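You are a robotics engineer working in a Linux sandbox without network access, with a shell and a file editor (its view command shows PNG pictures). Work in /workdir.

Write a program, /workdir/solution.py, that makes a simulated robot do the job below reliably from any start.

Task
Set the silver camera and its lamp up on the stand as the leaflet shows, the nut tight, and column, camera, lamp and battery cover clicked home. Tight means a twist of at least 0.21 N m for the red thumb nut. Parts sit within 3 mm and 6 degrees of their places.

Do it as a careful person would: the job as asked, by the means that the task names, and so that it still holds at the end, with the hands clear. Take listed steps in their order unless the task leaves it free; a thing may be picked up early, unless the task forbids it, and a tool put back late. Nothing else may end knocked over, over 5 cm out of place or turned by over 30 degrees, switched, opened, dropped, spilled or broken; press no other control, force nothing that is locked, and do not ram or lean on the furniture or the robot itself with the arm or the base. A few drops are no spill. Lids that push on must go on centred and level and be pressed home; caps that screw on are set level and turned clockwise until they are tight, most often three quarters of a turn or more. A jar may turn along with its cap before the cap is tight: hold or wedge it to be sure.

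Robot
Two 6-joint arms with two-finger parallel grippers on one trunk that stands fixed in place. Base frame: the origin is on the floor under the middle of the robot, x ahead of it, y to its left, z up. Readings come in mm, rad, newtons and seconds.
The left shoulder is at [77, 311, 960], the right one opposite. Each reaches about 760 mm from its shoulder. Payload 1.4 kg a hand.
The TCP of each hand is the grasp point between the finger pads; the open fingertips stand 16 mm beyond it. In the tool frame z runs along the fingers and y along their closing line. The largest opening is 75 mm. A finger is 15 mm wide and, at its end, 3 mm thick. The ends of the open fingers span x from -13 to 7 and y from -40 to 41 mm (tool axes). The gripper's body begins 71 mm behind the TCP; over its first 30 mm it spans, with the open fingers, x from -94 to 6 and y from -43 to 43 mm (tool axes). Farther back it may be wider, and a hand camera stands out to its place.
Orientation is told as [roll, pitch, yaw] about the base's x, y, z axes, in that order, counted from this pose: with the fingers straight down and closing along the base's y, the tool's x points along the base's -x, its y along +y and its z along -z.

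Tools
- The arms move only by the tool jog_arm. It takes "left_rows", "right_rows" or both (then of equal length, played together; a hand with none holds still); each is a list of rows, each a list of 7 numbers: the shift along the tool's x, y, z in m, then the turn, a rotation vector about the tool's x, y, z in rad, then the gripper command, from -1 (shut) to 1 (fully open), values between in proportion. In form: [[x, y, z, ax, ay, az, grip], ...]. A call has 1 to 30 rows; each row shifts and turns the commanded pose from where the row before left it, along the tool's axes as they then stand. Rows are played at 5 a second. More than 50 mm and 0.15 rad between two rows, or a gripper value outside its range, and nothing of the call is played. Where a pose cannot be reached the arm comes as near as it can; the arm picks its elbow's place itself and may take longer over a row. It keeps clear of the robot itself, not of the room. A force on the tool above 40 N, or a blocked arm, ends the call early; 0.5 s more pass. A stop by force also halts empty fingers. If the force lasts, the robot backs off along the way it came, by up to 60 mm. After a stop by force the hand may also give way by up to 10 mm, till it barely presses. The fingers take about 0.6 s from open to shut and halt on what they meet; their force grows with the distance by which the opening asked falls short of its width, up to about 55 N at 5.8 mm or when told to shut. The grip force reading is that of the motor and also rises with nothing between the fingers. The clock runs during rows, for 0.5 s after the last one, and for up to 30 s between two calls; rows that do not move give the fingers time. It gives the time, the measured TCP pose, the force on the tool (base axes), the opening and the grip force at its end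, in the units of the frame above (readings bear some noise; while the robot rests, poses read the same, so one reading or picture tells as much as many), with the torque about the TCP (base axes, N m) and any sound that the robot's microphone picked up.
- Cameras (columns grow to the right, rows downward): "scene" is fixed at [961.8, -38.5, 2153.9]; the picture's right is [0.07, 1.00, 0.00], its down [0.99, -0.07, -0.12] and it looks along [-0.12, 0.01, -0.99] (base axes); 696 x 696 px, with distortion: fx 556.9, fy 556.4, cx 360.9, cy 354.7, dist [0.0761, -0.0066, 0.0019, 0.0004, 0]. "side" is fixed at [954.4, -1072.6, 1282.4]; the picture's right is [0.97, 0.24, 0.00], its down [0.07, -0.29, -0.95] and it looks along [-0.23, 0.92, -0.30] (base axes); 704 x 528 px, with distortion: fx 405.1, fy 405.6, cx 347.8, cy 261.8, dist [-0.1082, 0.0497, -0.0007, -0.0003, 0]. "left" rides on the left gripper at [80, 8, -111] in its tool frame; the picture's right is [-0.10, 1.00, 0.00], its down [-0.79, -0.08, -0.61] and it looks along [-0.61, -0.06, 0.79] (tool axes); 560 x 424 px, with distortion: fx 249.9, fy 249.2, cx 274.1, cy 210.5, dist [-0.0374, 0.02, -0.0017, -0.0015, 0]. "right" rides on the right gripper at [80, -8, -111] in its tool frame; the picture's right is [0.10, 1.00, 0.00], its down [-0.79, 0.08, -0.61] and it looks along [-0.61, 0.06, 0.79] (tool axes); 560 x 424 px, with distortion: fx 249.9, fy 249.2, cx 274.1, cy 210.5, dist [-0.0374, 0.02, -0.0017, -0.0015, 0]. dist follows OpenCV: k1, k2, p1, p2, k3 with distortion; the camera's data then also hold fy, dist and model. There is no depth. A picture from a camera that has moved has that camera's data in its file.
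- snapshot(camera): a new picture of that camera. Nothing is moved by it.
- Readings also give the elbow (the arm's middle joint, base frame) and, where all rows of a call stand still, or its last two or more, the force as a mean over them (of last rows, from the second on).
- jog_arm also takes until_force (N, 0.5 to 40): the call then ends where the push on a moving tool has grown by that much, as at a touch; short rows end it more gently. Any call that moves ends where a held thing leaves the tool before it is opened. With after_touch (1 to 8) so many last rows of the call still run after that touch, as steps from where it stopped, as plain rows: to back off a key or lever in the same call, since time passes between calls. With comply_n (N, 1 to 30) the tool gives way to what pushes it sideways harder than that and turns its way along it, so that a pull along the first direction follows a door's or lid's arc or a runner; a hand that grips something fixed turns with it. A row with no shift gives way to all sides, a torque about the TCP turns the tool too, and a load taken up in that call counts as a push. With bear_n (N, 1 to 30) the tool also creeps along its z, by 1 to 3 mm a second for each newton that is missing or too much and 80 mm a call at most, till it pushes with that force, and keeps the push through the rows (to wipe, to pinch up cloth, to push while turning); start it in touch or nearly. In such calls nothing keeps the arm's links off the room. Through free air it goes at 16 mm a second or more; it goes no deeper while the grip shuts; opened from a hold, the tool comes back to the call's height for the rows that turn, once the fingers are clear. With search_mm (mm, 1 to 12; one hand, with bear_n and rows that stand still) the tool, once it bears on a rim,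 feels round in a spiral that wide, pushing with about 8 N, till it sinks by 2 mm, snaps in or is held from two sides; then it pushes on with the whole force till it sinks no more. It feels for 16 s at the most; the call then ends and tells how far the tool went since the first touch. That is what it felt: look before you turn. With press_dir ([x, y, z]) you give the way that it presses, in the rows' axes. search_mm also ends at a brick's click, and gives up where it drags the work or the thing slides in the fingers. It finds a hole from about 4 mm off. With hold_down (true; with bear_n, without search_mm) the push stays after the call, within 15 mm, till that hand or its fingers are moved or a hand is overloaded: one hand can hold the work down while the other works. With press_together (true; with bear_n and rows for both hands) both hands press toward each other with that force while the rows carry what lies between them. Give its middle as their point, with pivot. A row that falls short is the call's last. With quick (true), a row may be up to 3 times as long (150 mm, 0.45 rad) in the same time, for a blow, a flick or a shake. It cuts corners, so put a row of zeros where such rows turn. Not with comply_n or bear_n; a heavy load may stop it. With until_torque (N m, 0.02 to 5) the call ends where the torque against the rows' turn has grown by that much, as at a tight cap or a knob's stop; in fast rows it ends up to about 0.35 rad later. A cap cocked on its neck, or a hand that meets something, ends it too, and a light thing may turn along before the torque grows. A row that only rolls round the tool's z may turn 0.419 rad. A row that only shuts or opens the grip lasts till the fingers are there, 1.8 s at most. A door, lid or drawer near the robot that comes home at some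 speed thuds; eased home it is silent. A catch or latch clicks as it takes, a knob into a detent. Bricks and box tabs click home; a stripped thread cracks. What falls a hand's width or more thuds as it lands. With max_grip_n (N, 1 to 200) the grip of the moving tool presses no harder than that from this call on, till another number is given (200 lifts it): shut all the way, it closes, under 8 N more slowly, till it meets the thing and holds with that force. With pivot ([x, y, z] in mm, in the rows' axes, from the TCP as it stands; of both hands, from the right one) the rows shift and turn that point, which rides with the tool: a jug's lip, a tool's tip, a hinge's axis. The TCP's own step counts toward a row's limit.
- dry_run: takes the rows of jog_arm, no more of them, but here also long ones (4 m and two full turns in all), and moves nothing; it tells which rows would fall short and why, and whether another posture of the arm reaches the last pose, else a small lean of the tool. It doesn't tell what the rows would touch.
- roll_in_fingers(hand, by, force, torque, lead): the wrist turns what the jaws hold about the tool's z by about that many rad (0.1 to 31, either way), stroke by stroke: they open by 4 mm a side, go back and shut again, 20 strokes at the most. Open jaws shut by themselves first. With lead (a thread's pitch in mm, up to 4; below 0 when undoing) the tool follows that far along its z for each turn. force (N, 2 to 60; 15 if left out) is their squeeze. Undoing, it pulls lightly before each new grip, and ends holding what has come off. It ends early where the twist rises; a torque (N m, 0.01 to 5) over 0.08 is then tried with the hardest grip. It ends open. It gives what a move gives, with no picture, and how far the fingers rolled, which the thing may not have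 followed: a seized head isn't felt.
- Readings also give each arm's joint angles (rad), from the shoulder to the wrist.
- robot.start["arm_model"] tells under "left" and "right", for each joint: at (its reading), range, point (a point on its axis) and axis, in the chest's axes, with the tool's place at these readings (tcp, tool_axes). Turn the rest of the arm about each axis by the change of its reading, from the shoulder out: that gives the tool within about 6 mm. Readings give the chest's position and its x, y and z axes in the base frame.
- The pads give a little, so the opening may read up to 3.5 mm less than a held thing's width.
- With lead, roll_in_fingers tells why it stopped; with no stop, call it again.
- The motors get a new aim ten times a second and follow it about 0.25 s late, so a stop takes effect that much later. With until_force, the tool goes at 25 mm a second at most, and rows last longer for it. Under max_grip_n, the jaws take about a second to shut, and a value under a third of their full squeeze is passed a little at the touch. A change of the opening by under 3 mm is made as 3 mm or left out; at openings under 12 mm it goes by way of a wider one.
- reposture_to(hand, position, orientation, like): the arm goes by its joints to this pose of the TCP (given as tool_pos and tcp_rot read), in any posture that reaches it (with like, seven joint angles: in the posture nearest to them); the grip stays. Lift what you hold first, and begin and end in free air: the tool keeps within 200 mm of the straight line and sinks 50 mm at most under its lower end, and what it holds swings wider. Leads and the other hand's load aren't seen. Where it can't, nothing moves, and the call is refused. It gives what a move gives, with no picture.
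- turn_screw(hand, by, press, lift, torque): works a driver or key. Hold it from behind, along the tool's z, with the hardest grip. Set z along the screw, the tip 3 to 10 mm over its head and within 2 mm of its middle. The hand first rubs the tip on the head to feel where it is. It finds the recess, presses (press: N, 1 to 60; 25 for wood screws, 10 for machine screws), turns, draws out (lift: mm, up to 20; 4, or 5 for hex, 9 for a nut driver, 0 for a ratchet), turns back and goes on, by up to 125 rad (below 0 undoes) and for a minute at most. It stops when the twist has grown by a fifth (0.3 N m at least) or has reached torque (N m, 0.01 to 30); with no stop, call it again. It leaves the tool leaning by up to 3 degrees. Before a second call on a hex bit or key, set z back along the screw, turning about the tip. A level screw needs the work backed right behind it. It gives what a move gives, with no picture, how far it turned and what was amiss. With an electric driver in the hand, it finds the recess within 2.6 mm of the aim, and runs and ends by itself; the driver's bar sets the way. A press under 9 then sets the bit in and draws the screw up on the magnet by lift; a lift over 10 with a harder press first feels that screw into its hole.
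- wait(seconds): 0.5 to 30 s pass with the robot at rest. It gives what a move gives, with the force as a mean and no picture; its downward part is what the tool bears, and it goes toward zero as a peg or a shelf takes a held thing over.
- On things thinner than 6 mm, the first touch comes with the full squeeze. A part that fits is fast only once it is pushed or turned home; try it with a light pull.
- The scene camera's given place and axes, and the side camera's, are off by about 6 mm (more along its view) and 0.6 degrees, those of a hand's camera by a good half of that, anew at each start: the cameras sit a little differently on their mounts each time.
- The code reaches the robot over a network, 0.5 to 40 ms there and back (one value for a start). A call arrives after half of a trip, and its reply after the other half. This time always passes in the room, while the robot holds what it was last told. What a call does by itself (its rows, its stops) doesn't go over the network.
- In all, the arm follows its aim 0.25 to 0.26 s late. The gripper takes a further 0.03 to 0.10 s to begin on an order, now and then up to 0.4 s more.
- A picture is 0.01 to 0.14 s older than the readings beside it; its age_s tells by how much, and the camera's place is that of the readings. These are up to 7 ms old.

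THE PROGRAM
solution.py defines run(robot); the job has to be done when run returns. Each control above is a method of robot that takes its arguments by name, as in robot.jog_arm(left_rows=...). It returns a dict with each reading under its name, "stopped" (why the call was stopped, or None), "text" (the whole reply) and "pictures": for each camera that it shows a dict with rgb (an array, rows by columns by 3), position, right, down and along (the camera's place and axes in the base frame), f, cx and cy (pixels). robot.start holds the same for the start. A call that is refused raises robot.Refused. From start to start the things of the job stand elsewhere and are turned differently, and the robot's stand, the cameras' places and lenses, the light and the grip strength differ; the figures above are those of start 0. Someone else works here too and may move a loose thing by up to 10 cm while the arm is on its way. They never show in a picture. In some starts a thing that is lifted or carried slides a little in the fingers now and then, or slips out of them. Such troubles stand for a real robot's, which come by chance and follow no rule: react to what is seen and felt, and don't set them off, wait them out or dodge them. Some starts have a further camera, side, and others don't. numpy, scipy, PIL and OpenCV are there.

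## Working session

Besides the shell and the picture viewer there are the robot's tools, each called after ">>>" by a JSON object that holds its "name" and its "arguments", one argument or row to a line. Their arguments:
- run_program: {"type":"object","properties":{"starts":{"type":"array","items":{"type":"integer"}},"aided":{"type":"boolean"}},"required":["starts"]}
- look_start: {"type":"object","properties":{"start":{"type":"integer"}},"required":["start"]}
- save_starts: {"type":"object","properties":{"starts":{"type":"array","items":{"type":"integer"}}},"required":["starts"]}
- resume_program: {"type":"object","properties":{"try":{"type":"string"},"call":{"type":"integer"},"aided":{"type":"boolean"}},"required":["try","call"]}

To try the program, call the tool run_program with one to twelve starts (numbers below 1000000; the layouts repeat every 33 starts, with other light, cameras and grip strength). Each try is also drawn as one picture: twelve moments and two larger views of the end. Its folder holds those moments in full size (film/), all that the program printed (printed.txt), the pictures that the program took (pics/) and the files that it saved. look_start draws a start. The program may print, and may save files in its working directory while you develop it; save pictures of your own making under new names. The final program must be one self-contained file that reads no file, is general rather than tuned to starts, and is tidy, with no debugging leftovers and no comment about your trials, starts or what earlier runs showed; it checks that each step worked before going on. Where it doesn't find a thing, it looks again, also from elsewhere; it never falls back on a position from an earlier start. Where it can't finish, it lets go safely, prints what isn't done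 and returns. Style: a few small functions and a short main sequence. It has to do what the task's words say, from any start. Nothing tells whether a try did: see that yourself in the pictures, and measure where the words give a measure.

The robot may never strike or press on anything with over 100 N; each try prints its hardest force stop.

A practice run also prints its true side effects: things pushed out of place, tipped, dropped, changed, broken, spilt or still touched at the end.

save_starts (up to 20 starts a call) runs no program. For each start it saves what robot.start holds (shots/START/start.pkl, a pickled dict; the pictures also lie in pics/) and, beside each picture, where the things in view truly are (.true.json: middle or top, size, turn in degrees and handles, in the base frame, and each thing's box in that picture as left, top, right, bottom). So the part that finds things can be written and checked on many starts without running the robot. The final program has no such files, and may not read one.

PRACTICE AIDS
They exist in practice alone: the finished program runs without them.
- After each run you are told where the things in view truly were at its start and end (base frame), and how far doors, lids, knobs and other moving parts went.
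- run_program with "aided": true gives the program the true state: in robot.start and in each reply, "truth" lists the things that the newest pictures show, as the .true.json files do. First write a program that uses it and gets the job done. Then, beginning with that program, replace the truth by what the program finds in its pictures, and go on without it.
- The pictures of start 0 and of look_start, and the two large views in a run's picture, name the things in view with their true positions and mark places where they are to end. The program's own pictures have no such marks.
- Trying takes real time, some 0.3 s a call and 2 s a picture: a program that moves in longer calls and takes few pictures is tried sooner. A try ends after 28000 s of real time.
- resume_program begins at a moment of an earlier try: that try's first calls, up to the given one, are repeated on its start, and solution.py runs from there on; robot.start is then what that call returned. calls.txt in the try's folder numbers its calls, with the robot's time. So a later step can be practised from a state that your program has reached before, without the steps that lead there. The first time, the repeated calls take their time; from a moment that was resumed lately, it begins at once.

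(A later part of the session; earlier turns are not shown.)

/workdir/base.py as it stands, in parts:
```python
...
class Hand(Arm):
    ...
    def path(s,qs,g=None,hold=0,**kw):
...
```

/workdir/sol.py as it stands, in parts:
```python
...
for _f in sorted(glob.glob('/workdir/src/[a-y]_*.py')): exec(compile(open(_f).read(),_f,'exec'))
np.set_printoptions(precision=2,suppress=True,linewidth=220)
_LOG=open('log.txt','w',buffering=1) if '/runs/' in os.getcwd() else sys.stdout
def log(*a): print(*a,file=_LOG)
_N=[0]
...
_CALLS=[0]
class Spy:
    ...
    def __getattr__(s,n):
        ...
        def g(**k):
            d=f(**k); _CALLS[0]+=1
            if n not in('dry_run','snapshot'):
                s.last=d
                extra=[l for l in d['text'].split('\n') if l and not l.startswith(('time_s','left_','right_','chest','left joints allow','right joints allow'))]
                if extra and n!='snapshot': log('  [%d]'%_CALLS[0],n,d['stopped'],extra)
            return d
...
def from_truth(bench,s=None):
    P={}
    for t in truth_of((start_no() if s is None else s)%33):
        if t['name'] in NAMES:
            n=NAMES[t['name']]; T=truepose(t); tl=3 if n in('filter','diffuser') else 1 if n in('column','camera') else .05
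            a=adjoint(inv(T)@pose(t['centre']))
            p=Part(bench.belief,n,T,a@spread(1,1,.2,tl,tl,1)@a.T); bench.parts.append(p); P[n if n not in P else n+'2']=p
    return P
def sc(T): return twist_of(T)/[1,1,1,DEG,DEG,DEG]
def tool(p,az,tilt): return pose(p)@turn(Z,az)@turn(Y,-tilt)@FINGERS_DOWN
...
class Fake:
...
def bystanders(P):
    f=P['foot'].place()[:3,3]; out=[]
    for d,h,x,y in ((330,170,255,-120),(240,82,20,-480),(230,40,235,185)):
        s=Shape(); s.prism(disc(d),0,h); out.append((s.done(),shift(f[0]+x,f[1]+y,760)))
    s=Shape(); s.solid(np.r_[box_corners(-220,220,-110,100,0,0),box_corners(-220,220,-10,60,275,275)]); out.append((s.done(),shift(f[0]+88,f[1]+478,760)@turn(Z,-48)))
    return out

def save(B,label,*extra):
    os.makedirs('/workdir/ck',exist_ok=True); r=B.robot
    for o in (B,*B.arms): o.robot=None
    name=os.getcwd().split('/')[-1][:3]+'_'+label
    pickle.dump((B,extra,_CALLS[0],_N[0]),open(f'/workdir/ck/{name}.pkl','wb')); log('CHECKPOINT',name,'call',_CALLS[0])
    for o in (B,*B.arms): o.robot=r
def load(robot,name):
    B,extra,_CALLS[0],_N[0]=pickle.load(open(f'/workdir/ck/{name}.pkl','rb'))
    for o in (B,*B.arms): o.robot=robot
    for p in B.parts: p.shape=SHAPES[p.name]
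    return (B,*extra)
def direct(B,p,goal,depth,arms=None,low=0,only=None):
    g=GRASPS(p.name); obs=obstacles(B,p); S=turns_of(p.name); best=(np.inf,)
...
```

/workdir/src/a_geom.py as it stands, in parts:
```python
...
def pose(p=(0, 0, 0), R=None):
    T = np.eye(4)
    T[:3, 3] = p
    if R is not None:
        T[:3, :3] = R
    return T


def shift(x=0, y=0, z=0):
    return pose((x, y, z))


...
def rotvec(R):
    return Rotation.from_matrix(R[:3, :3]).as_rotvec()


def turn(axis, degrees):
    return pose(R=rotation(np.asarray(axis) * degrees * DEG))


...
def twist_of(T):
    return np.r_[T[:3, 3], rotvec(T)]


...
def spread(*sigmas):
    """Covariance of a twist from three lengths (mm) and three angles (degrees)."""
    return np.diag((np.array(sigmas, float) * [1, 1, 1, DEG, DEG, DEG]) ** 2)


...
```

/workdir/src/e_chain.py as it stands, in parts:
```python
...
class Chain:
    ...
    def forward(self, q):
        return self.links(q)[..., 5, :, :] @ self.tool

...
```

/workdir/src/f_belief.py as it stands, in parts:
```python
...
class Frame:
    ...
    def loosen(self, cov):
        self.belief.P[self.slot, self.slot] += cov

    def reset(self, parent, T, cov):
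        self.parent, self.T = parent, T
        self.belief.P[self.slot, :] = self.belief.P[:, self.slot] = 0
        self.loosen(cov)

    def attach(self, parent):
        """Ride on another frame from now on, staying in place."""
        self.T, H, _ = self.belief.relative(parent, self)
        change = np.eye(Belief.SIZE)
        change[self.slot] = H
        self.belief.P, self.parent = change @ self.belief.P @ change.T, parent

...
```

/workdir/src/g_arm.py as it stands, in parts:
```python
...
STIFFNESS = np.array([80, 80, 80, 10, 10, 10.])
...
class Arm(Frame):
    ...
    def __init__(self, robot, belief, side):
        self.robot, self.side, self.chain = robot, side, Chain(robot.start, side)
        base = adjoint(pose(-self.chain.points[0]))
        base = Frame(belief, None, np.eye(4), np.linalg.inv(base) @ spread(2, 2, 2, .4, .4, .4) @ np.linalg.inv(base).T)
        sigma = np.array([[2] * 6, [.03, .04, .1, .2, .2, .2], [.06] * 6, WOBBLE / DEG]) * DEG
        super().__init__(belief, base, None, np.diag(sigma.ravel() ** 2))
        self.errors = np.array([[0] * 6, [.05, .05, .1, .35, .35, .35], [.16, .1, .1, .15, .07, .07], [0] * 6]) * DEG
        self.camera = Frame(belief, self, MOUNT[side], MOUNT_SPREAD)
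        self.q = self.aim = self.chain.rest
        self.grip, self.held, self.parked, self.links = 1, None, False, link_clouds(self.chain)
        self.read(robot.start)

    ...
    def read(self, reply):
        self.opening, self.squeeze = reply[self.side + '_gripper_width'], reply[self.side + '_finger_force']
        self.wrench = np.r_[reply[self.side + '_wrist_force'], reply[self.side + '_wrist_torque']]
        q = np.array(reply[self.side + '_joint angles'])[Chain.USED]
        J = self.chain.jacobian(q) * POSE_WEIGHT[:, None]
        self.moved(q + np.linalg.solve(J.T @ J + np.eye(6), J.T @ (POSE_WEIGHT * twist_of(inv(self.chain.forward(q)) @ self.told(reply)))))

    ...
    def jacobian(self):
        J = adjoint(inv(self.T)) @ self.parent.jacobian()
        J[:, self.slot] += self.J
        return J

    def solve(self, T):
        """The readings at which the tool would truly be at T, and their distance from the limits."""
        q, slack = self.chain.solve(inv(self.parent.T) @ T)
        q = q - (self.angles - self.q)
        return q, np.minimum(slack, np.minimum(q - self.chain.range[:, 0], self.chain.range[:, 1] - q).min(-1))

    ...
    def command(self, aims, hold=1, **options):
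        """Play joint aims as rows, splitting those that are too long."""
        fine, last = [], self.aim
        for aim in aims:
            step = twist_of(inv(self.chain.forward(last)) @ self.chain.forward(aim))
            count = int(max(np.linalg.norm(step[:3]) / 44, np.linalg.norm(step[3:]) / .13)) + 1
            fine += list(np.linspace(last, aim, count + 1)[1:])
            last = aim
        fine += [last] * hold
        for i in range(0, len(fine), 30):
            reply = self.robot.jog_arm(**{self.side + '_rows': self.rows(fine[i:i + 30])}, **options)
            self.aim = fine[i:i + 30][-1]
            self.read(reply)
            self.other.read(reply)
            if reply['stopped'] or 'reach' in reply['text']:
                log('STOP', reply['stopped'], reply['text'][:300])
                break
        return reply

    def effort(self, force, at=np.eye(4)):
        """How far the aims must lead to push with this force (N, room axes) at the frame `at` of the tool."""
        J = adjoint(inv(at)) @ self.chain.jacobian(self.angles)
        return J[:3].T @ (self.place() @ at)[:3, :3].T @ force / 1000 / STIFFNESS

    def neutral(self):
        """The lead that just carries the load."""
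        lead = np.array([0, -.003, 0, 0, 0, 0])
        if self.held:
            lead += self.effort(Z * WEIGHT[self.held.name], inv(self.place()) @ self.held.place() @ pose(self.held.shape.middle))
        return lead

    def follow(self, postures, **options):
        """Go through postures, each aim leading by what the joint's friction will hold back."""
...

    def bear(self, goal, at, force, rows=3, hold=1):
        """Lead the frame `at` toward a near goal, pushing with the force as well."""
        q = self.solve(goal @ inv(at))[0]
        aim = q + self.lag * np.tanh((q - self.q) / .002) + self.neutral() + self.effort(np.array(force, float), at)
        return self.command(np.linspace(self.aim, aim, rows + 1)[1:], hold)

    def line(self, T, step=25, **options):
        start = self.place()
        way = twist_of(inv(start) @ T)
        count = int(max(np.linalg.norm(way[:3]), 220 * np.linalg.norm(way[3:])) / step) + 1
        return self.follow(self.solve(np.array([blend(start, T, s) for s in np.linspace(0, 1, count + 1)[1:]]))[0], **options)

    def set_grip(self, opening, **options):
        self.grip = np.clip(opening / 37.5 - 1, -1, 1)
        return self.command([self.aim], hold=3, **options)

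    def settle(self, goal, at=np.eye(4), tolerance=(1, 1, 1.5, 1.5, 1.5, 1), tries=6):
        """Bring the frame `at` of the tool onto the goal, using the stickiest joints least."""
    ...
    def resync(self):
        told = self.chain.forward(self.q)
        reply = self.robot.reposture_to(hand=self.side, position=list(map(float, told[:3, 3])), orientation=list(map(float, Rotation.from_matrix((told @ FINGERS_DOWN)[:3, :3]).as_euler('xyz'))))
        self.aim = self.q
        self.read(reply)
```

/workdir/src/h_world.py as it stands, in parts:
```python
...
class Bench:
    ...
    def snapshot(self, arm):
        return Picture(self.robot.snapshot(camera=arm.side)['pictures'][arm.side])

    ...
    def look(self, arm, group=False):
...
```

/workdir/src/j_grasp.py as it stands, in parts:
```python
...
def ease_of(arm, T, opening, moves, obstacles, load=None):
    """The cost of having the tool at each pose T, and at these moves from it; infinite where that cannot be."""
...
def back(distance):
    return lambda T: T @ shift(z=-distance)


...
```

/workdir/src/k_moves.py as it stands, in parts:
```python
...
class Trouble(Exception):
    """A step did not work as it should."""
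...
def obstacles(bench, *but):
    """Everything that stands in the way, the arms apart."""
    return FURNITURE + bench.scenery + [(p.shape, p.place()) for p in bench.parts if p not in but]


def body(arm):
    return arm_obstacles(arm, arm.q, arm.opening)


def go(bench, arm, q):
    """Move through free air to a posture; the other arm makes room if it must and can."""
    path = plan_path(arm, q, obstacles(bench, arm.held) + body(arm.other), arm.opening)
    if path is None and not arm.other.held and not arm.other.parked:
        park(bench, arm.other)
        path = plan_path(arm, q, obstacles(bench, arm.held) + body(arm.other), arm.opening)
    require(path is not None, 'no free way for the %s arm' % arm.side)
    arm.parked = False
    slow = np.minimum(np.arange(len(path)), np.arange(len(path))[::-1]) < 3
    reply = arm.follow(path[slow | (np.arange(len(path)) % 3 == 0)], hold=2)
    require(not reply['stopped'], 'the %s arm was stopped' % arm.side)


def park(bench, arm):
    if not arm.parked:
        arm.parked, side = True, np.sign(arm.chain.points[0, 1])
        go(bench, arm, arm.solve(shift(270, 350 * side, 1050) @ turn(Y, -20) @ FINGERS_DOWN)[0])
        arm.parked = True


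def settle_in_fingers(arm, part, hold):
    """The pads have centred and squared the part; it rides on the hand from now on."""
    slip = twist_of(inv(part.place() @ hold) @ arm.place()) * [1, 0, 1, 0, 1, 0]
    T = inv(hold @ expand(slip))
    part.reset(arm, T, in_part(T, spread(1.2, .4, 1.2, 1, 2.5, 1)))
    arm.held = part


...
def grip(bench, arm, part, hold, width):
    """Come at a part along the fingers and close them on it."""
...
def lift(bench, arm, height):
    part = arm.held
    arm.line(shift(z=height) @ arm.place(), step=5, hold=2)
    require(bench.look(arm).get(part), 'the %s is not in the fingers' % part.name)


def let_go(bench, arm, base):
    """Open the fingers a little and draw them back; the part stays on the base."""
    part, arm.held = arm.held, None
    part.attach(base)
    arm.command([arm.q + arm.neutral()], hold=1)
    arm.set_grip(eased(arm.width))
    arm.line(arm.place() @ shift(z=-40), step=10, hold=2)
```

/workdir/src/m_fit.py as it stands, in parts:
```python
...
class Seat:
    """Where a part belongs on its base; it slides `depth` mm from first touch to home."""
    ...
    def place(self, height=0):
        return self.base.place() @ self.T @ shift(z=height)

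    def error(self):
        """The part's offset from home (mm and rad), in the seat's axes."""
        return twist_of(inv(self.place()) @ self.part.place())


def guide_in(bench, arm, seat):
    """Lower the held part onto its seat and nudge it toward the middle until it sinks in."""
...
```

View /workdir/v/a.png

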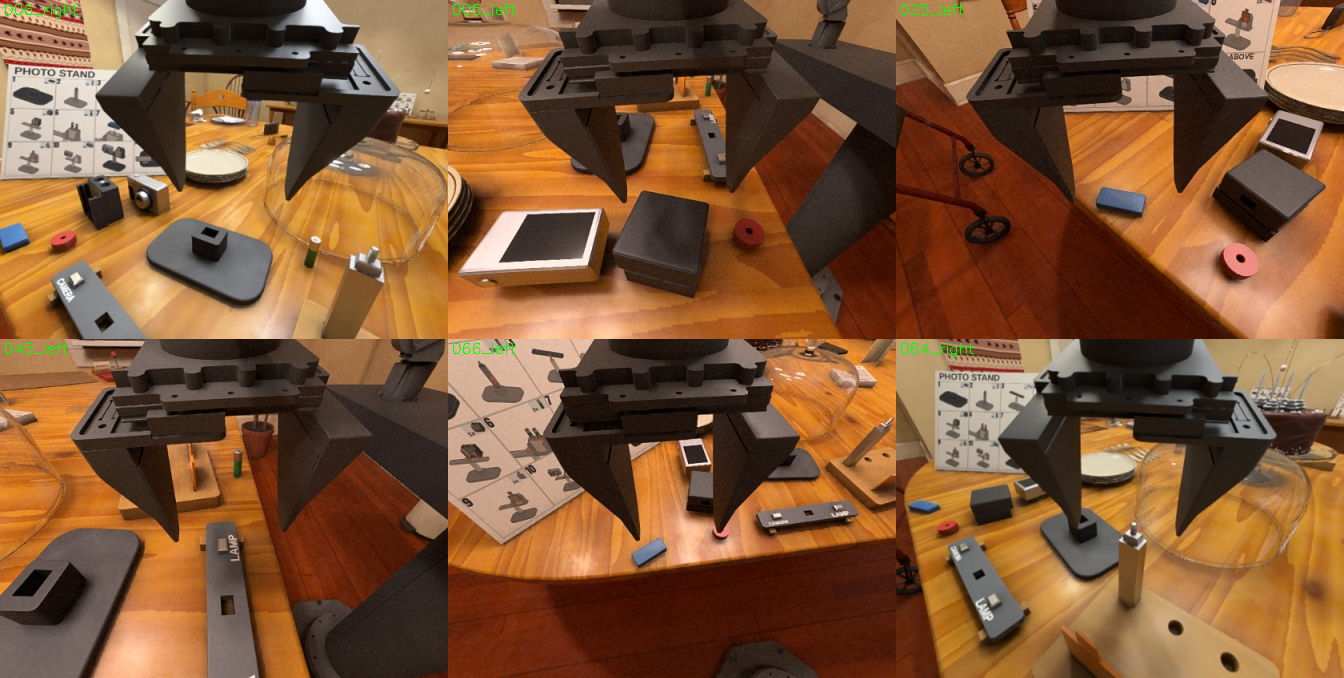

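```bash
cd /workdir && cat >> src/m_fit.py <<'E'


def slide_down(arm, seat, height):
    """Let the part run down its guide under a light push."""
    for force in (3, 3, 3, 3, 3, 4, 5, 6, 7):
        left = seat.error()[2] - height
        log('  slide', seat.error() / [1, 1, 1, DEG, DEG, DEG], arm.wrench[:3])
        if left < 1.5:
            return
        arm.bear(seat.place(height + max(left - 10, 0)), seat.part.T, -Z * force * (left < 30 or force > 3), rows=3)
    raise Trouble('the %s sticks on its way in' % seat.part.name)


def press(arm, goal, at, forces):
    """Push down harder and harder, until something is heard to snap; then ease off."""
    snapped = False
    for force in forces:
        lead = twist_of(inv(arm.chain.forward(arm.q)) @ arm.chain.forward(arm.q + arm.effort(-Z * force, at) * 1.15))
        if np.linalg.norm(lead[:3]) > 145:
            break
        reply = arm.bear(goal, at, -Z * force, rows=2)
        log('  press', force, 'lead %.0f' % np.linalg.norm(lead[:3]), sc(inv(goal) @ arm.place() @ at), arm.wrench[:3], arm.aim - arm.q, arm.aim_from_wrench() - arm.q)
        snapped = 'snap' in str(reply.get('heard')) or 'click' in str(reply.get('heard'))
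        if snapped or reply['stopped']:
            break
    arm.command(np.linspace(arm.aim, arm.q + arm.neutral(), 5)[1:])
    return snapped
E
python3 - <<'E'
s=open('/workdir/src/g_arm.py').read()
s=s.replace("""                log('STOP', reply['stopped'], reply['text'][:300])
                break
        return reply
""","""                log('STOP', reply['stopped'], [l for l in reply['text'].split('\\n') if 'reach' in l])
                self.aim = self.aim_from_wrench()
                break
        return reply

    def aim_from_wrench(self):
        \"\"\"The joints' aims, as the reading of force and torque gives them away.\"\"\"
        R = self.chain.forward(self.q)[:3, :3]
        return self.q - self.chain.jacobian(self.q).T @ np.r_[R.T @ self.wrench[:3] / 1000, R.T @ self.wrench[3:]] / STIFFNESS
""")
open('/workdir/src/g_arm.py','w').write(s)
s=open('/workdir/sol.py').read()
s=s.replace("np.set_printoptions(precision=2","np.set_printoptions(precision=3").replace("('time_s','left_'","('stops so far','time_s','left_'").replace("log('  [%d]'%_CALLS[0],n,d['stopped'],extra)","log('  [%d]'%_CALLS[0],n,extra)")
s=s.replace("def log(*a): print(*a,file=_LOG)","def log(*a): print(*[' '.join('%.*f'%(3 if abs(x).max()<.3 else 1,v) for v in x).join('[]') if isinstance(x,np.ndarray) and x.ndim==1 and len(x) else x for x in a],file=_LOG)")
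open('/workdir/sol.py','w').write(s)
E
cat > solution.py <<'E'
import sys; sys.path.insert(0,'/workdir')
from sol import *
def run(robot):
    robot=Spy(robot); B,P,seat,arm=load(robot,'019_colin'); R=B.right; L=B.left
    col=P['column']; foot=P['foot']; br=P['bracket']
    seat.T=shift(z=-3)@seat.T; seat.depth=33
    slide_down(arm,seat,3)
    log(press(arm,seat.place(),col.T,(6,8,10,12,14,16,18,20)))
    B.look(arm); log(seat.error()/[1,1,1,DEG,DEG,DEG])
    let_go(B,arm,foot); col.loosen(spread(.5,.5,.5,1,1,1)); B.look(arm); log(seat.error()/[1,1,1,DEG,DEG,DEG])
    save(B,'col',P)
    seat=Seat(br,col,inv(col.T)@shift(z=col.T[2,3]+110.2),7)
    arm,hold,width,sym=direct(B,br,seat.place(),10)
    if arm is L: park(B,R)
    grip(B,arm,br,hold,width); lift(B,arm,35)
    go(B,arm,arm.solve(seat.place(seat.depth+25)@inv(br.T))[0]); B.look(arm)
    save(B,'brover',P,seat,arm)
    guide_in(B,arm,seat)
    slide_down(arm,seat,0)
    log(press(arm,seat.place(),br.T,(4,6,8)))
    B.look(arm); log(seat.error()/[1,1,1,DEG,DEG,DEG])
    let_go(B,arm,col); br.loosen(spread(.5,.5,.5,1,1,1)); B.look(arm); log(seat.error()/[1,1,1,DEG,DEG,DEG])
    save(B,'br',P)
E
```

```text
(no output)
```

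>>> {"name": "resume_program", "arguments": {
  "try": "019_start8",
  "call": 23
}}

```text
start 8: the program ran to its end; ended at 109 s after 43 calls; force stops 0; side effects: none; picture: runs/020_start8/film.png
truly, at the start (base frame, mm): photo stand foot middle [511.0, 58.0, 782.0], turned -80.0 degrees; camera bracket middle [368.0, 78.0, 782.0], turned -94.0 degrees; green battery middle [582.0, -73.0, 785.0], turned 56.0 degrees; green battery middle [366.0, -298.0, 785.0], turned -147.0 degrees; amber filter middle [405.0, -130.0, 807.0], turned -90.0 degrees; white diffuser middle [408.0, -220.0, 816.0], turned -90.0 degrees; square column middle [486.0, -115.0, 831.0], turned -90.0 degrees; red thumb nut middle [394.0, 252.0, 768.0], turned 117.0 degrees; silver camera middle [537.0, 244.0, 790.0], turned -90.0 degrees; black photo lamp middle [468.0, 281.0, 795.0], turned -97.0 degrees; blue battery cover middle [354.0, 329.0, 766.0], turned 85.0 degrees; bracket rest middle [368.0, 78.0, 767.0], turned -94.0 degrees; blue washing bowl middle [540.0, -430.0, 801.0], turned 0.0 degrees; camera parts holder middle [441.0, -175.0, 771.0], turned -90.0 degrees; photo stand leaflet middle [605.0, 528.0, 893.0], turned -48.0 degrees
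truly, at the end (base frame, mm): photo stand foot middle [511.0, 58.0, 782.0], turned -80.0 degrees; camera bracket middle [511.0, 58.0, 891.0], turned -80.0 degrees; green battery middle [582.0, -73.0, 785.0], turned 56.0 degrees; green battery middle [366.0, -298.0, 785.0], turned -147.0 degrees; amber filter middle [405.0, -130.0, 807.0], turned -90.0 degrees; white diffuser middle [408.0, -220.0, 816.0], turned -90.0 degrees; square column middle [511.0, 58.0, 837.0], turned -80.0 degrees; red thumb nut middle [394.0, 252.0, 768.0], turned 117.0 degrees; silver camera middle [537.0, 244.0, 790.0], turned -90.0 degrees; black photo lamp middle [468.0, 281.0, 795.0], turned -97.0 degrees; blue battery cover middle [354.0, 329.0, 766.0], turned 85.0 degrees; bracket rest middle [368.0, 78.0, 767.0], turned -94.0 degrees; camera parts holder middle [441.0, -175.0, 771.0], turned -90.0 degrees; glass cake dome middle [770.0, -80.0, 862.0], turned 0.0 degrees; side plate middle [760.0, 240.0, 789.0], turned -25.0 degrees; side plate middle [760.0, 240.0, 782.0], turned 2.0 degrees
```

```bash
cd /workdir && cut -c1-220 runs/020_start8/log.txt | grep -v 'fit \|pic o'; tail -1 runs/020_start8/calls.txt
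```

```text
  slide [0.2 -0.3 29.8 -0.1 -0.0 0.2] [5.6 5.6 -0.8]
  slide [0.1 -0.4 9.4 -0.2 -0.1 -0.1] [0.9 -0.5 1.8]
  slide [0.2 0.1 3.8 -0.0 -0.2 0.0] [1.1 1.6 8.2]
  press 6 lead 52 [0.9 1.1 3.8 0.1 -0.3 0.1] [-1.2 -1.4 10.8] [-0.001 0.052 0.049 0.014 -0.027 0.011] [0.003 0.071 0.038 0.053 -0.041 0.005]
  press 8 lead 69 [-0.2 0.7 3.9 0.2 -0.1 0.2] [1.7 2.0 11.0] [0.001 0.062 0.053 0.040 -0.035 0.017] [-0.004 0.079 0.055 0.151 -0.023 -0.000]
  press 10 lead 86 [0.1 1.1 4.0 0.4 -0.1 0.2] [-1.6 -1.5 15.1] [-0.002 0.094 0.054 0.069 -0.039 0.018] [0.001 0.100 0.055 0.085 -0.047 0.014]
  press 12 lead 102 [-0.6 1.9 4.3 0.6 0.0 0.2] [-5.5 -3.6 13.5] [-0.001 0.110 0.038 0.106 -0.045 0.017] [-0.005 0.083 0.034 -0.020 -0.034 0.019]
  press 14 lead 119 [1.0 1.7 4.3 0.4 -0.0 -0.0] [-1.4 -0.6 16.9] [-0.000 0.125 0.053 0.143 -0.054 0.016] [-0.003 0.114 0.066 0.125 -0.049 0.005]
  [31] jog_arm ['heard: snap']
  press 16 lead 134 [-0.0 0.7 3.6 0.3 -0.1 0.1] [-4.4 -3.5 17.5] [0.003 0.138 0.053 0.149 -0.062 0.015] [-0.001 0.116 0.058 0.069 -0.064 0.013]
True
[0.0 -0.6 1.8 0.2 -0.2 -0.0]
[0.0 -0.0 1.1 1.1 0.0 -0.1]
CHECKPOINT 020_col call 37
DIRECT bracket 0.3322895455315397 left [-7.3 0.0 18.5] [0.6 0.0 -0.8] 36
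   group foot q 0.57 n 905 s 2.0 [-6.7 -4.3 -2.8 -1.3 -0.3 2.4]
     settled 1 [-0.2 -0.1 0.5 -0.1 -0.2 -0.2]
     settled 2 [-0.6 0.2 0.1 -0.3 0.0 0.3]
   at grip [0.6 -0.2 -0.1 0.3 -0.0 -0.3] [1.6 -1.1 -0.7]
   gripped bracket 35.5 54.0 [0.5 -0.3 1.7]
CHECKPOINT 020_brover call 52
     settled 1 [-0.6 0.2 -0.1 0.1 -0.1 -0.1]
     settled 0 [-0.9 -0.1 -1.2 -0.0 0.0 -0.0]
  hover [0.9 0.1 12.2 0.0 -0.0 0.0]
  feel 0 [-0.8 -2.2 4.6 -0.6 0.2 0.0] [2.4 -1.4 1.2]
  feel 1 [-0.2 -2.7 -0.7 -0.5 0.1 -0.1] [6.8 -1.6 3.2]
  slide [-0.2 -2.7 -0.7 -0.5 0.1 -0.1] [6.8 -1.6 3.2]
  press 4 lead 25 [-0.8 -2.8 -1.3 -0.6 0.2 -0.1] [-8.5 1.6 1.7] [-0.003 0.038 -0.010 -0.004 0.032 -0.005] [-0.016 0.005 -0.020 -0.176 0.057 -0.032]
  press 6 lead 38 [-0.8 -2.3 -1.5 -0.6 0.2 -0.0] [-2.5 0.3 3.8] [-0.003 0.034 -0.000 0.006 0.043 -0.005] [-0.006 0.021 0.006 -0.036 0.043 -0.013]
  press 8 lead 50 [-0.6 -2.5 -1.6 -0.5 0.3 -0.0] [0.3 0.1 4.5] [-0.003 0.023 0.011 0.017 0.052 -0.005] [0.001 0.028 0.019 0.038 0.034 0.003]
False
[-0.6 -2.3 -0.3 -0.5 0.2 -0.0]
[-0.4 -2.3 -0.4 0.8 0.1 -0.0]
CHECKPOINT 020_br call 66
66 108.6 s snapshot
```

```bash
cd /workdir && python3 - <<'E'
s=open('/workdir/src/g_arm.py').read()
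a=s.index("    def aim_from_wrench"); b=s.index("    def effort")
s=s[:a]+s[b:]
s=s.replace("self.aim = self.aim_from_wrench()","self.aim, self.adrift = self.q, True").replace("self.grip, self.held, self.parked, self.links = 1, None, False,","self.grip, self.held, self.parked, self.adrift, self.links = 1, None, False, False,")
s=s.replace("        self.aim = self.q\n        self.read(reply)","        self.aim, self.adrift = self.q, False\n        self.read(reply)")
open('/workdir/src/g_arm.py','w').write(s)
s=open('/workdir/src/m_fit.py').read()
s=s.replace(", arm.aim - arm.q, arm.aim_from_wrench() - arm.q)",")")
open('/workdir/src/m_fit.py','w').write(s)
s=open('/workdir/src/k_moves.py').read()
s=s.replace('''must and can."""
''','''must and can."""
    if arm.adrift:
        arm.resync()
''')
open('/workdir/src/k_moves.py','w').write(s)
s=open('/workdir/sol.py').read()
s=s.replace("    for p in B.parts: p.shape=SHAPES[p.name]\n","    for p in B.parts: p.shape=SHAPES[p.name]\n    for a in B.arms: a.__dict__.setdefault('adrift',False)\n")
open('/workdir/sol.py','w').write(s)
E
cat > solution.py <<'E'
import sys; sys.path.insert(0,'/workdir')
from sol import *
def run(robot):
    robot=Spy(robot); B=Bench(robot); P=from_truth(B); R=B.right; L=B.left; B.scenery=bystanders(P)
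    park(B,L); R.set_grip(0); tip=shift(z=16)
    for xy,az,tilt in (((440,-20),30,0),((440,-20),30,50),((330,-180),20,0),((570,-10),30,35)):
        T=tool([*xy,760],az,tilt)
        go(B,R,R.solve(shift(z=45)@T@inv(tip))[0]); B.look(R,True)
        R.line(shift(z=3)@T@inv(tip),step=6); R.bear(shift(z=-3)@T,tip,-2*Z)
        for f in (8,12,14,16,18,20,22,24,26,28,30,33,36):
            q=R.q; r=R.bear(shift(z=-3)@T,tip,-Z*f,rows=2,hold=2)
            if not r['stopped']: d=inv(R.chain.forward(R.q))@R.chain.forward(R.aim); last=(f,'%.0f mm %.3f rad'%(np.linalg.norm(d[:3,3]),np.linalg.norm(rotvec(d))),R.aim-R.q,R.wrench[:3],sc(inv(T)@R.place()@tip)[:3])
            else: break
        log(xy,tilt,*last,r['stopped'])
        if not r['stopped']: R.command(np.linspace(R.aim,R.q,5)[1:])
        R.line(shift(z=50)@R.place())
E
```

```text
(no output)
```

>>> {"name": "run_program", "arguments": {
  "starts": [8]
}}

```text
start 8: the program ran to its end; ended at 89 s after 46 calls; force stops 1, the hardest at 40 N; side effects: none; picture: runs/021_start8/film.png
truly, at the start (base frame, mm): photo stand foot middle [511.0, 58.0, 782.0], turned -80.0 degrees; camera bracket middle [368.0, 78.0, 782.0], turned -94.0 degrees; green battery middle [582.0, -73.0, 785.0], turned 56.0 degrees; green battery middle [366.0, -298.0, 785.0], turned -147.0 degrees; amber filter middle [405.0, -130.0, 807.0], turned -90.0 degrees; white diffuser middle [408.0, -220.0, 816.0], turned -90.0 degrees; square column middle [486.0, -115.0, 831.0], turned -90.0 degrees; red thumb nut middle [394.0, 252.0, 768.0], turned 117.0 degrees; silver camera middle [537.0, 244.0, 790.0], turned -90.0 degrees; black photo lamp middle [468.0, 281.0, 795.0], turned -97.0 degrees; blue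 battery cover middle [354.0, 329.0, 766.0], turned 85.0 degrees; bracket rest middle [368.0, 78.0, 767.0], turned -94.0 degrees; blue washing bowl middle [540.0, -430.0, 801.0], turned 0.0 degrees; camera parts holder middle [441.0, -175.0, 771.0], turned -90.0 degrees; photo stand leaflet middle [605.0, 528.0, 893.0], turned -48.0 degrees
truly, at the end (base frame, mm): photo stand foot middle [511.0, 58.0, 782.0], turned -80.0 degrees; camera bracket middle [368.0, 78.0, 782.0], turned -94.0 degrees; green battery middle [582.0, -73.0, 785.0], turned 56.0 degrees; green battery middle [366.0, -298.0, 785.0], turned -147.0 degrees; amber filter middle [411.0, -127.0, 807.0], turned -90.0 degrees; white diffuser middle [406.0, -217.0, 816.0], turned -90.0 degrees; square column middle [489.0, -114.0, 831.0], turned -91.0 degrees; red thumb nut middle [394.0, 252.0, 768.0], turned 117.0 degrees; silver camera middle [537.0, 244.0, 790.0], turned -90.0 degrees; black photo lamp middle [468.0, 281.0, 795.0], turned -97.0 degrees; blue battery cover middle [354.0, 329.0, 766.0], turned 85.0 degrees; glass cake dome middle [770.0, -80.0, 862.0], turned 0.0 degrees; camera parts holder middle [444.0, -173.0, 771.0], turned -90.0 degrees; bracket rest middle [368.0, 78.0, 767.0], turned -94.0 degrees; side plate middle [760.0, 240.0, 789.0], turned -25.0 degrees; side plate middle [760.0, 240.0, 782.0], turned 2.0 degrees
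```

```bash
cd /workdir && cut -c1-260 runs/021_start8/log.txt | grep -v 'fit \|pic o\|group'
```

```text
  [16] jog_arm ['stopped in row 4 (right hand): the arm was blocked (hand on something outside); the commanded pose is now the measured one']
STOP stopped in row 4 (right hand): the arm was blocked (hand on something outside); the commanded pose is now the measured one []
(440, -20) 0 24 101 mm 0.099 rad [-0.009 0.168 0.080 -0.153 0.024 0.001] [-4.1 -0.7 30.6] [4.1 1.2 -1.2] stopped in row 4 (right hand): the arm was blocked (hand on something outside); the commanded pose is now the measured one
  [29] jog_arm ['stopped in row 4 (right hand): the arm was blocked (hand on something outside); the commanded pose is now the measured one']
STOP stopped in row 4 (right hand): the arm was blocked (hand on something outside); the commanded pose is now the measured one []
(440, -20) 50 18 151 mm 0.474 rad [0.003 0.148 0.048 0.277 -0.036 0.017] [-8.6 -6.7 29.8] [-6.9 -1.5 -1.8] stopped in row 4 (right hand): the arm was blocked (hand on something outside); the commanded pose is now the measured one
  [37] jog_arm ['stopped in row 4 (right hand): the force on the tool passed its limit at 40 N (the readings are from after the stop); the commanded pose is now the measured one']
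STOP stopped in row 4 (right hand): the force on the tool passed its limit at 40 N (the readings are from after the stop); the commanded pose is now the measured one []
(330, -180) 0 8 47 mm 0.099 rad [0.012 0.107 0.051 -0.061 -0.012 -0.005] [-6.4 -1.7 20.3] [-14.6 -1.7 -18.5] stopped in row 4 (right hand): the force on the tool passed its limit at 40 N (the readings are from after the stop); the commanded pose is now the mea
  [45] jog_arm ['stopped in row 4 (right hand): the arm was blocked (hand on something outside); the commanded pose is now the measured one']
STOP stopped in row 4 (right hand): the arm was blocked (hand on something outside); the commanded pose is now the measured one []
(570, -10) 35 8 112 mm 0.286 rad [0.006 0.119 0.052 0.116 0.003 -0.007] [-4.8 -3.2 16.1] [-18.9 -1.3 -9.2] stopped in row 4 (right hand): the arm was blocked (hand on something outside); the commanded pose is now the measured one
```

```bash
cd /workdir && sed -n '13,17p;27,30p;43,46p' runs/021_start8/calls.txt | tr '\n' ';'; cat > solution.py <<'E'
import sys; sys.path.insert(0,'/workdir')
from sol import *
def run(robot):
    robot=Spy(robot); B,P,seat,R=load(robot,'019_colin')
    col=P['column']; foot=P['foot']; br=P['bracket']
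    seat.T=shift(z=-3)@seat.T; seat.depth=33
    slide_down(R,seat,3)
    for rows,hold,fs in ((1,0,range(6,30,2)),(2,10,range(8,30,1)),(12,0,(12,16,20,24))):
        for f in fs:
            t=robot.last['time_s']; r=R.bear(seat.place(),col.T,-Z*f,rows=rows,hold=hold)
            if not r['stopped']: d=inv(R.chain.forward(R.q))@R.chain.forward(R.aim); last=(f,'%.0f mm %.3f rad'%(np.linalg.norm(d[:3,3]),np.linalg.norm(rotvec(d))),R.aim-R.q,R.wrench[:3],seat.error()[:3])
            else: break
        log(rows,hold,*last,r['stopped'],r['time_s']-t)
        if not r['stopped']: R.command(np.linspace(R.aim,R.q,8)[1:])
        R.command([R.q],hold=2); log(R.wrench,seat.error()[:3])
E
```

```text
13 28.6 s jog_arm;14 30.0 s jog_arm;15 31.3 s jog_arm;16 32.8 s jog_arm;17 34.1 s jog_arm;27 53.2 s jog_arm;28 54.5 s jog_arm;29 56.3 s jog_arm;30 57.5 s jog_arm;43 84.1 s jog_arm;44 85.4 s jog_arm;45 87.2 s jog_arm;46 88.6 s jog_arm;
```

>>> {"name": "resume_program", "arguments": {
  "try": "019_start8",
  "call": 23
}}

```text
start 8: the program ran to its end; ended at 92 s after 24 calls; force stops 0; side effects: ps column is still touched; picture: runs/022_start8/film.png
truly, at the start (base frame, mm): photo stand foot middle [511.0, 58.0, 782.0], turned -80.0 degrees; camera bracket middle [368.0, 78.0, 782.0], turned -94.0 degrees; green battery middle [582.0, -73.0, 785.0], turned 56.0 degrees; green battery middle [366.0, -298.0, 785.0], turned -147.0 degrees; amber filter middle [405.0, -130.0, 807.0], turned -90.0 degrees; white diffuser middle [408.0, -220.0, 816.0], turned -90.0 degrees; square column middle [486.0, -115.0, 831.0], turned -90.0 degrees; red thumb nut middle [394.0, 252.0, 768.0], turned 117.0 degrees; silver camera middle [537.0, 244.0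, 790.0], turned -90.0 degrees; black photo lamp middle [468.0, 281.0, 795.0], turned -97.0 degrees; blue battery cover middle [354.0, 329.0, 766.0], turned 85.0 degrees; bracket rest middle [368.0, 78.0, 767.0], turned -94.0 degrees; blue washing bowl middle [540.0, -430.0, 801.0], turned 0.0 degrees; camera parts holder middle [441.0, -175.0, 771.0], turned -90.0 degrees; photo stand leaflet middle [605.0, 528.0, 893.0], turned -48.0 degrees
truly, at the end (base frame, mm): photo stand foot middle [511.0, 58.0, 782.0], turned -80.0 degrees; camera bracket middle [368.0, 78.0, 782.0], turned -94.0 degrees; green battery middle [582.0, -73.0, 785.0], turned 56.0 degrees; green battery middle [366.0, -298.0, 785.0], turned -147.0 degrees; amber filter middle [405.0, -130.0, 807.0], turned -90.0 degrees; white diffuser middle [408.0, -220.0, 816.0], turned -90.0 degrees; square column middle [511.0, 58.0, 837.0], turned -80.0 degrees; red thumb nut middle [394.0, 252.0, 768.0], turned 117.0 degrees; silver camera middle [537.0, 244.0, 790.0], turned -90.0 degrees; black photo lamp middle [468.0, 281.0, 795.0], turned -97.0 degrees; blue battery cover middle [354.0, 329.0, 766.0], turned 85.0 degrees; bracket rest middle [368.0, 78.0, 767.0], turned -94.0 degrees; camera parts holder middle [441.0, -175.0, 771.0], turned -90.0 degrees; glass cake dome middle [770.0, -80.0, 862.0], turned 0.0 degrees; side plate middle [760.0, 240.0, 789.0], turned -25.0 degrees; side plate middle [760.0, 240.0, 782.0], turned 2.0 degrees
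```

```bash
cd /workdir && cut -c1-260 runs/022_start8/log.txt | grep -v 'fit \|pic o\|group\|STOP'
```

```text
  slide [0.2 -0.3 29.8 -0.1 -0.0 0.2] [5.6 5.6 -0.8]
  slide [-0.2 -0.3 10.6 -0.2 -0.1 -0.1] [1.4 0.0 2.0]
  slide [0.6 0.1 3.7 0.1 0.1 -0.2] [-1.6 -1.4 5.4]
  [31] jog_arm ['heard: snap']
  [32] jog_arm ['stopped in row 1 (right hand): the arm was blocked; the commanded pose is now the measured one']
1 0 16 128 mm 0.346 rad [0.002 0.136 0.080 0.129 -0.060 0.015] [-1.4 -1.2 20.4] [1.3 1.8 4.1] stopped in row 1 (right hand): the arm was blocked; the commanded pose is now the measured one 1.1999999999999957
[0.2 0.5 1.0 -0.0 -0.0 -0.0] [-0.5 -1.0 2.0]
  [43] jog_arm ['stopped in row 12 (right hand): the arm was blocked; the commanded pose is now the measured one']
2 10 16 120 mm 0.332 rad [-0.004 0.137 0.056 0.136 -0.064 0.013] [-1.3 1.5 21.9] [1.6 -0.7 1.1] stopped in row 12 (right hand): the arm was blocked; the commanded pose is now the measured one 3.3999999999999915
[-0.9 -0.2 1.7 0.0 -0.1 -0.2] [-0.0 -0.2 2.0]
  [46] jog_arm ['stopped in row 12 (right hand): the arm was blocked; the commanded pose is now the measured one']
12 0 12 90 mm 0.240 rad [-0.003 0.103 0.044 0.087 -0.043 -0.005] [1.1 2.0 16.1] [-0.6 1.5 3.4] stopped in row 12 (right hand): the arm was blocked; the commanded pose is now the measured one 3.3999999999999915
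[-1.0 -0.4 1.3 0.2 -0.3 -0.1] [0.5 0.2 2.0]
```

```bash
cd /workdir && python3 - <<'E'
s=open('/workdir/src/m_fit.py').read()
a=s.index("def press(")
s=s[:a]+'''def press(arm, goal, at, force):
    """Push down once with this force and ease off again; tell whether something snapped."""
    light, firm = (arm.aim_for(goal, at, -Z * f) for f in (1, force))
    reply = arm.command(np.r_[np.linspace(arm.aim, firm, 7)[1:], [firm] * 3, np.linspace(firm, (light + arm.q) / 2, 6)[1:]])
    log('  press', force, sc(inv(goal) @ arm.place() @ at), arm.wrench[:3])
    return any(sound in str(reply.get('heard')) for sound in ('snap', 'click'))
'''
open('/workdir/src/m_fit.py','w').write(s)
s=open('/workdir/src/g_arm.py').read()
a=s.index("    def bear("); b=s.index("    def line(")
s=s[:a]+'''    def aim_for(self, goal, at, force):
        """The aim that leads the frame `at` toward a near goal, pushing with the force as well."""
        q = self.solve(goal @ inv(at))[0]
        return q + self.lag * np.tanh((q - self.q) / .002) + self.neutral() + self.effort(np.array(force, float), at)

    def bear(self, goal, at, force, rows=3):
        return self.command(np.linspace(self.aim, self.aim_for(goal, at, force), rows + 1)[1:])

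'''+s[b:]
s=s.replace("        for aim in aims:\n            step = twist_of","        for aim in np.clip(aims, *(self.chain.range + [.004, -.004]).T):\n            step = twist_of")
open('/workdir/src/g_arm.py','w').write(s)
E
cat > solution.py <<'E'
import sys; sys.path.insert(0,'/workdir')
from sol import *
def run(robot):
    robot=Spy(robot); B,P=load(robot,'020_br'); R=B.right; L=B.left
    col=P['column']; foot=P['foot']; br=P['bracket']; nut=P['nut']
    s=1 if col.T[0,0]>0 else -1
    col.reset(foot,shift(z=12.3)@turn(Z,90-90*s),spread(.05,.05,.3,.02,.02,.05)); br.reset(col,turn(Z,90-90*s)@shift(z=110.2),spread(.2,.2,.1,.3,.3,.5))
    seat=Seat(nut,br,shift(z=9.1),10.7)
    arm,hold,width,sym=direct(B,nut,seat.place(),10,arms=[L],only=lambda g:g.T[:,2,2]<-.95); seat.T=seat.T@sym
    grip(B,arm,nut,hold,width); lift(B,arm,35)
    turns=np.array([turn(Z,a) for a in range(0,360,5)])
    e=ease_of(arm,seat.place()@turns@inv(nut.T),np.full(72,40.),[up(0),up(30)],obstacles(B,nut)+body(R)); log(e)
    ok=np.isfinite(e); top=next(i for i in range(72) if not ok[i])-2; seat.T=seat.T@turns[top]; n=next(i for i in range(72) if not ok[top-i])-2; log(top,n)
    go(B,arm,arm.solve(seat.place(seat.depth+25)@inv(nut.T))[0]); B.look(arm)
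    save(B,'nutover',P,seat,arm,n)
    try: guide_in(B,arm,seat)
    except Trouble as t: log(t)
    for k in range(3):
        arm.bear(seat.place(seat.error()[2]-3),nut.T,-Z*3); log(seat.error()/[1,1,1,DEG,DEG,DEG],arm.wrench)
    B.look(arm); log(seat.error()/[1,1,1,DEG,DEG,DEG])
    save(B,'nuton',P,seat,arm,n)
    log([t for t in robot.last.get('truth',[]) if 'nut' in t['name']],list(robot.last))
E
```

```text
(no output)
```

>>> {"name": "resume_program", "arguments": {
  "try": "020_start8",
  "call": 66,
  "aided": true
}}

```text
start 8: the program ran to its end; ended at 155 s after 29 calls; force stops 0; side effects: ps nut is still touched; picture: runs/023_start8/film.png
truly, at the start (base frame, mm): photo stand foot middle [511.0, 58.0, 782.0], turned -80.0 degrees; camera bracket middle [368.0, 78.0, 782.0], turned -94.0 degrees; green battery middle [582.0, -73.0, 785.0], turned 56.0 degrees; green battery middle [366.0, -298.0, 785.0], turned -147.0 degrees; amber filter middle [405.0, -130.0, 807.0], turned -90.0 degrees; white diffuser middle [408.0, -220.0, 816.0], turned -90.0 degrees; square column middle [486.0, -115.0, 831.0], turned -90.0 degrees; red thumb nut middle [394.0, 252.0, 768.0], turned 117.0 degrees; silver camera middle [537.0, 244.0, 790.0], turned -90.0 degrees; black photo lamp middle [468.0, 281.0, 795.0], turned -97.0 degrees; blue battery cover middle [354.0, 329.0, 766.0], turned 85.0 degrees; bracket rest middle [368.0, 78.0, 767.0], turned -94.0 degrees; blue washing bowl middle [540.0, -430.0, 801.0], turned 0.0 degrees; camera parts holder middle [441.0, -175.0, 771.0], turned -90.0 degrees; photo stand leaflet middle [605.0, 528.0, 893.0], turned -48.0 degrees
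truly, at the end (base frame, mm): photo stand foot middle [511.0, 58.0, 782.0], turned -80.0 degrees; camera bracket middle [511.0, 59.0, 891.0], turned -80.0 degrees; green battery middle [582.0, -73.0, 785.0], turned 56.0 degrees; green battery middle [366.0, -298.0, 785.0], turned -147.0 degrees; amber filter middle [405.0, -130.0, 807.0], turned -90.0 degrees; white diffuser middle [408.0, -220.0, 816.0], turned -90.0 degrees; square column middle [511.0, 58.0, 837.0], turned -80.0 degrees; red thumb nut middle [511.0, 58.0, 906.0], turned 95.0 degrees; silver camera middle [537.0, 244.0, 790.0], turned -90.0 degrees; black photo lamp middle [468.0, 281.0, 795.0], turned -97.0 degrees; blue battery cover middle [354.0, 329.0, 766.0], turned 85.0 degrees; bracket rest middle [368.0, 78.0, 767.0], turned -94.0 degrees; camera parts holder middle [441.0, -175.0, 771.0], turned -90.0 degrees; glass cake dome middle [770.0, -80.0, 862.0], turned 0.0 degrees; side plate middle [760.0, 240.0, 789.0], turned -25.0 degrees; side plate middle [760.0, 240.0, 782.0], turned 2.0 degrees
```

```bash
cd /workdir && cut -c1-600 runs/023_start8/log.txt | grep -v 'fit \|pic o\|group\|STOP'; cat runs/023_start8/printed.txt | tail
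```

```text
DIRECT nut 1.1291354843508683 left [3.1 -0.5 21.6] [-0.3 0.0 -1.0] 30
     settled 2 [-0.6 -1.3 0.1 0.2 0.1 -0.1]
     settled 2 [0.6 -0.6 -0.2 0.1 0.6 0.3]
   at grip [-0.6 0.6 0.1 -0.1 -0.6 -0.3] [1.2 0.1 -0.9]
   gripped nut 28.5 54.0 [1.6 -0.3 1.3]
[0.6 inf inf inf inf inf inf inf inf inf inf inf inf inf inf inf inf inf inf inf inf inf inf inf 0.6 0.5 0.6 inf inf inf inf inf inf inf inf inf inf inf inf inf inf inf inf inf inf inf inf inf inf inf inf inf inf inf inf inf inf inf inf inf inf inf inf inf inf inf inf inf inf inf inf 0.6]
-1 -1
CHECKPOINT 023_nutover call 83
     settled 2 [0.3 -0.6 -0.1 -0.5 0.3 -0.1]
     settled 0 [-0.1 -1.0 0.0 -0.4 0.4 -0.0]
  hover [0.1 1.0 14.7 0.4 -0.4 0.0]
  feel 0 [0.8 2.7 10.3 0.6 -0.4 0.0] [6.9 -0.3 3.4]
  feel 1 [0.6 2.6 9.8 -0.1 -0.0 0.0] [1.3 -0.3 3.7]
  feel 2 [0.6 2.7 9.0 0.4 -0.3 -0.1] [-8.3 0.7 3.2]
  feel 3 [-0.5 0.1 3.9 0.1 -0.2 -0.3] [-4.3 0.0 5.8]
[-0.5 -0.3 4.8 -0.3 0.1 0.2] [6.4 -2.1 5.4 0.2 0.2 -0.1]
[-0.5 0.1 4.0 -0.1 0.1 0.3] [-7.3 1.5 2.6 0.1 -0.0 0.1]
[-0.2 -0.1 3.9 -0.2 0.1 0.2] [-5.4 0.8 4.7 0.1 0.0 0.1]
[-0.1 -0.0 4.8 -0.2 -0.2 0.2]
CHECKPOINT 023_nuton call 95
[{'name': 'red thumb nut', 'centre': [511.0, 58.0, 906.0], 'size': [30.0, 30.0, 17.0], 'yaw': 95.0, 'tilt': 0, 'foot_top_z': [897.0, 914.0]}] ['stopped', 'text', 'time_s', 'left_tool_pos', 'left_tcp_rot', 'left_wrist_force', 'left_wrist_torque', 'left_gripper_width', 'left_finger_force', 'left_joint angles', 'left_elbow', 'right_tool_pos', 'right_tcp_rot', 'right_wrist_force', 'right_wrist_torque', 'right_gripper_width', 'right_finger_force', 'right_joint angles', 'right_elbow', "left joints allow a turn about the tool's z of", 'chest position', 'chest axes', 'truth', 'pictures']
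```

```bash
cd /workdir && export OPENBLAS_NUM_THREADS=1 && python3 - <<'E'
from sol import *
B=Bench(Fake(8))
for f in ((403,43),(511,58),(588,41),(582,-101),(530,0),(440,112)):
  line=str(f)
  for a in B.arms:
    line+=' '+a.side[0]
    for tilt in (-45,-30,-15,0,15,30,45,60,75):
        az=np.arange(-180,180,5)
        T=np.array([tool([*f,905],z,tilt)@FINGERTIP for z in az]); q,sl=a.solve(T); ok=sl>.07
        runs=''.join('1' if o else '0' for o in np.r_[ok,ok]).split('0'); line+=' %d:%3d'%(tilt,5*max(map(len,runs)))
  print(line)
E
```

```text
(403, 43) l -45: 40 -30: 45 -15: 50 0:240 15:225 30:195 45:180 60:165 75:150 r -45: 30 -30: 30 -15: 25 0: 15 15:155 30:165 45:165 60:155 75:155
(511, 58) l -45: 25 -30: 25 -15: 20 0:  0 15:  0 30:140 45:150 60:155 75:150 r -45: 10 -30:  0 -15:  0 0:  0 15:  0 30: 30 45:110 60:130 75:140
(588, 41) l -45:  5 -30:  0 -15:  0 0:  0 15:  0 30:  0 45:100 60:125 75:135 r -45:  0 -30:  0 -15:  0 0:  0 15:  0 30:  0 45: 60 60:100 75:120
(582, -101) l -45:  0 -30:  0 -15:  0 0:  0 15:  0 30:  0 45:  0 60: 80 75:110 r -45: 10 -30:  5 -15:  0 0:  0 15:  0 30: 75 45:125 60:135 75:140
(530, 0) l -45: 15 -30: 10 -15:  0 0:  0 15:  0 30: 80 45:120 60:140 75:140 r -45: 15 -30: 10 -15:  0 0:  0 15:  0 30: 80 45:120 60:140 75:140
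(440, 112) l -45: 40 -30: 45 -15: 55 0:240 15:225 30:200 45:180 60:165 75:150 r -45: 15 -30: 10 -15:  0 0:  0 15:  0 30: 70 45:120 60:140 75:140
```

```bash
cd /workdir && cat > solution.py <<'E'
import sys; sys.path.insert(0,'/workdir')
from sol import *
def tr(robot,arm):
    d=robot.snapshot(camera=arm.side); return [(t['centre'],t['yaw']) for t in d['truth'] if 'nut' in t['name'] or 'foot' in t['name']]
def run(robot):
    robot=Spy(robot); B,P,seat,arm,n=load(robot,'023_nuton'); R=B.right; L=B.left
    col=P['column']; foot=P['foot']; br=P['bracket']; nut=P['nut']
    let_go(B,arm,br); B.look(arm); log(seat.error()/[1,1,1,DEG,DEG,DEG],tr(robot,arm))
    nut.T=pose([0,0,nut.T[2,3]])
    az=np.arange(-180,180,5)
    def hold(a): return tool([0,0,10],a,45)@FINGERTIP
    e=ease_of(arm,np.array([nut.place()@hold(a) for a in az]),np.full(72,46.),[back(0)],obstacles(B,nut)+body(R)); ok=az[np.isfinite(e)]; log(ok)
    hi,lo=ok.max()-15,ok.min()+15
    grip(B,arm,nut,hold(hi),30)
    save(B,'nutgrip',P,arm,hi,lo)
    for stroke in range(5):
        base=br.place()@shift(z=(inv(br.place())@nut.place())[2,3])
        for a in np.arange(hi,lo,-20):
            qs=arm.solve(np.array([base@hold(b) for b in np.linspace(a,a-20,5)[1:]]))[0]
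            push=arm.effort(-2*Z,nut.T); arm.neutral=lambda f=Arm.neutral:f(arm)+push
            arm.follow(qs); del arm.neutral
            e=sc(inv(base@hold(a-20)@nut.T)@nut.place()); log(stroke,a-20,e,arm.wrench,tr(robot,arm))
            if e[5]>6: return
        part,arm.held=arm.held,None; nut.attach(br); nut.T=pose([0,0,nut.T[2,3]]); arm.set_grip(42)
        base=nut.place()
        arm.follow(arm.solve(np.array([base@hold(b) for b in np.linspace(a-20,hi,16)[1:]]))[0]); B.look(arm); nut.T=pose([0,0,nut.T[2,3]])
        arm.settle(nut.place()@hold(hi),tolerance=(1.5, 1, 1.5, 2.5, 2.5, 2.5)); arm.set_grip(0); settle_in_fingers(arm,nut,hold(hi))
E
```

```text
(no output)
```

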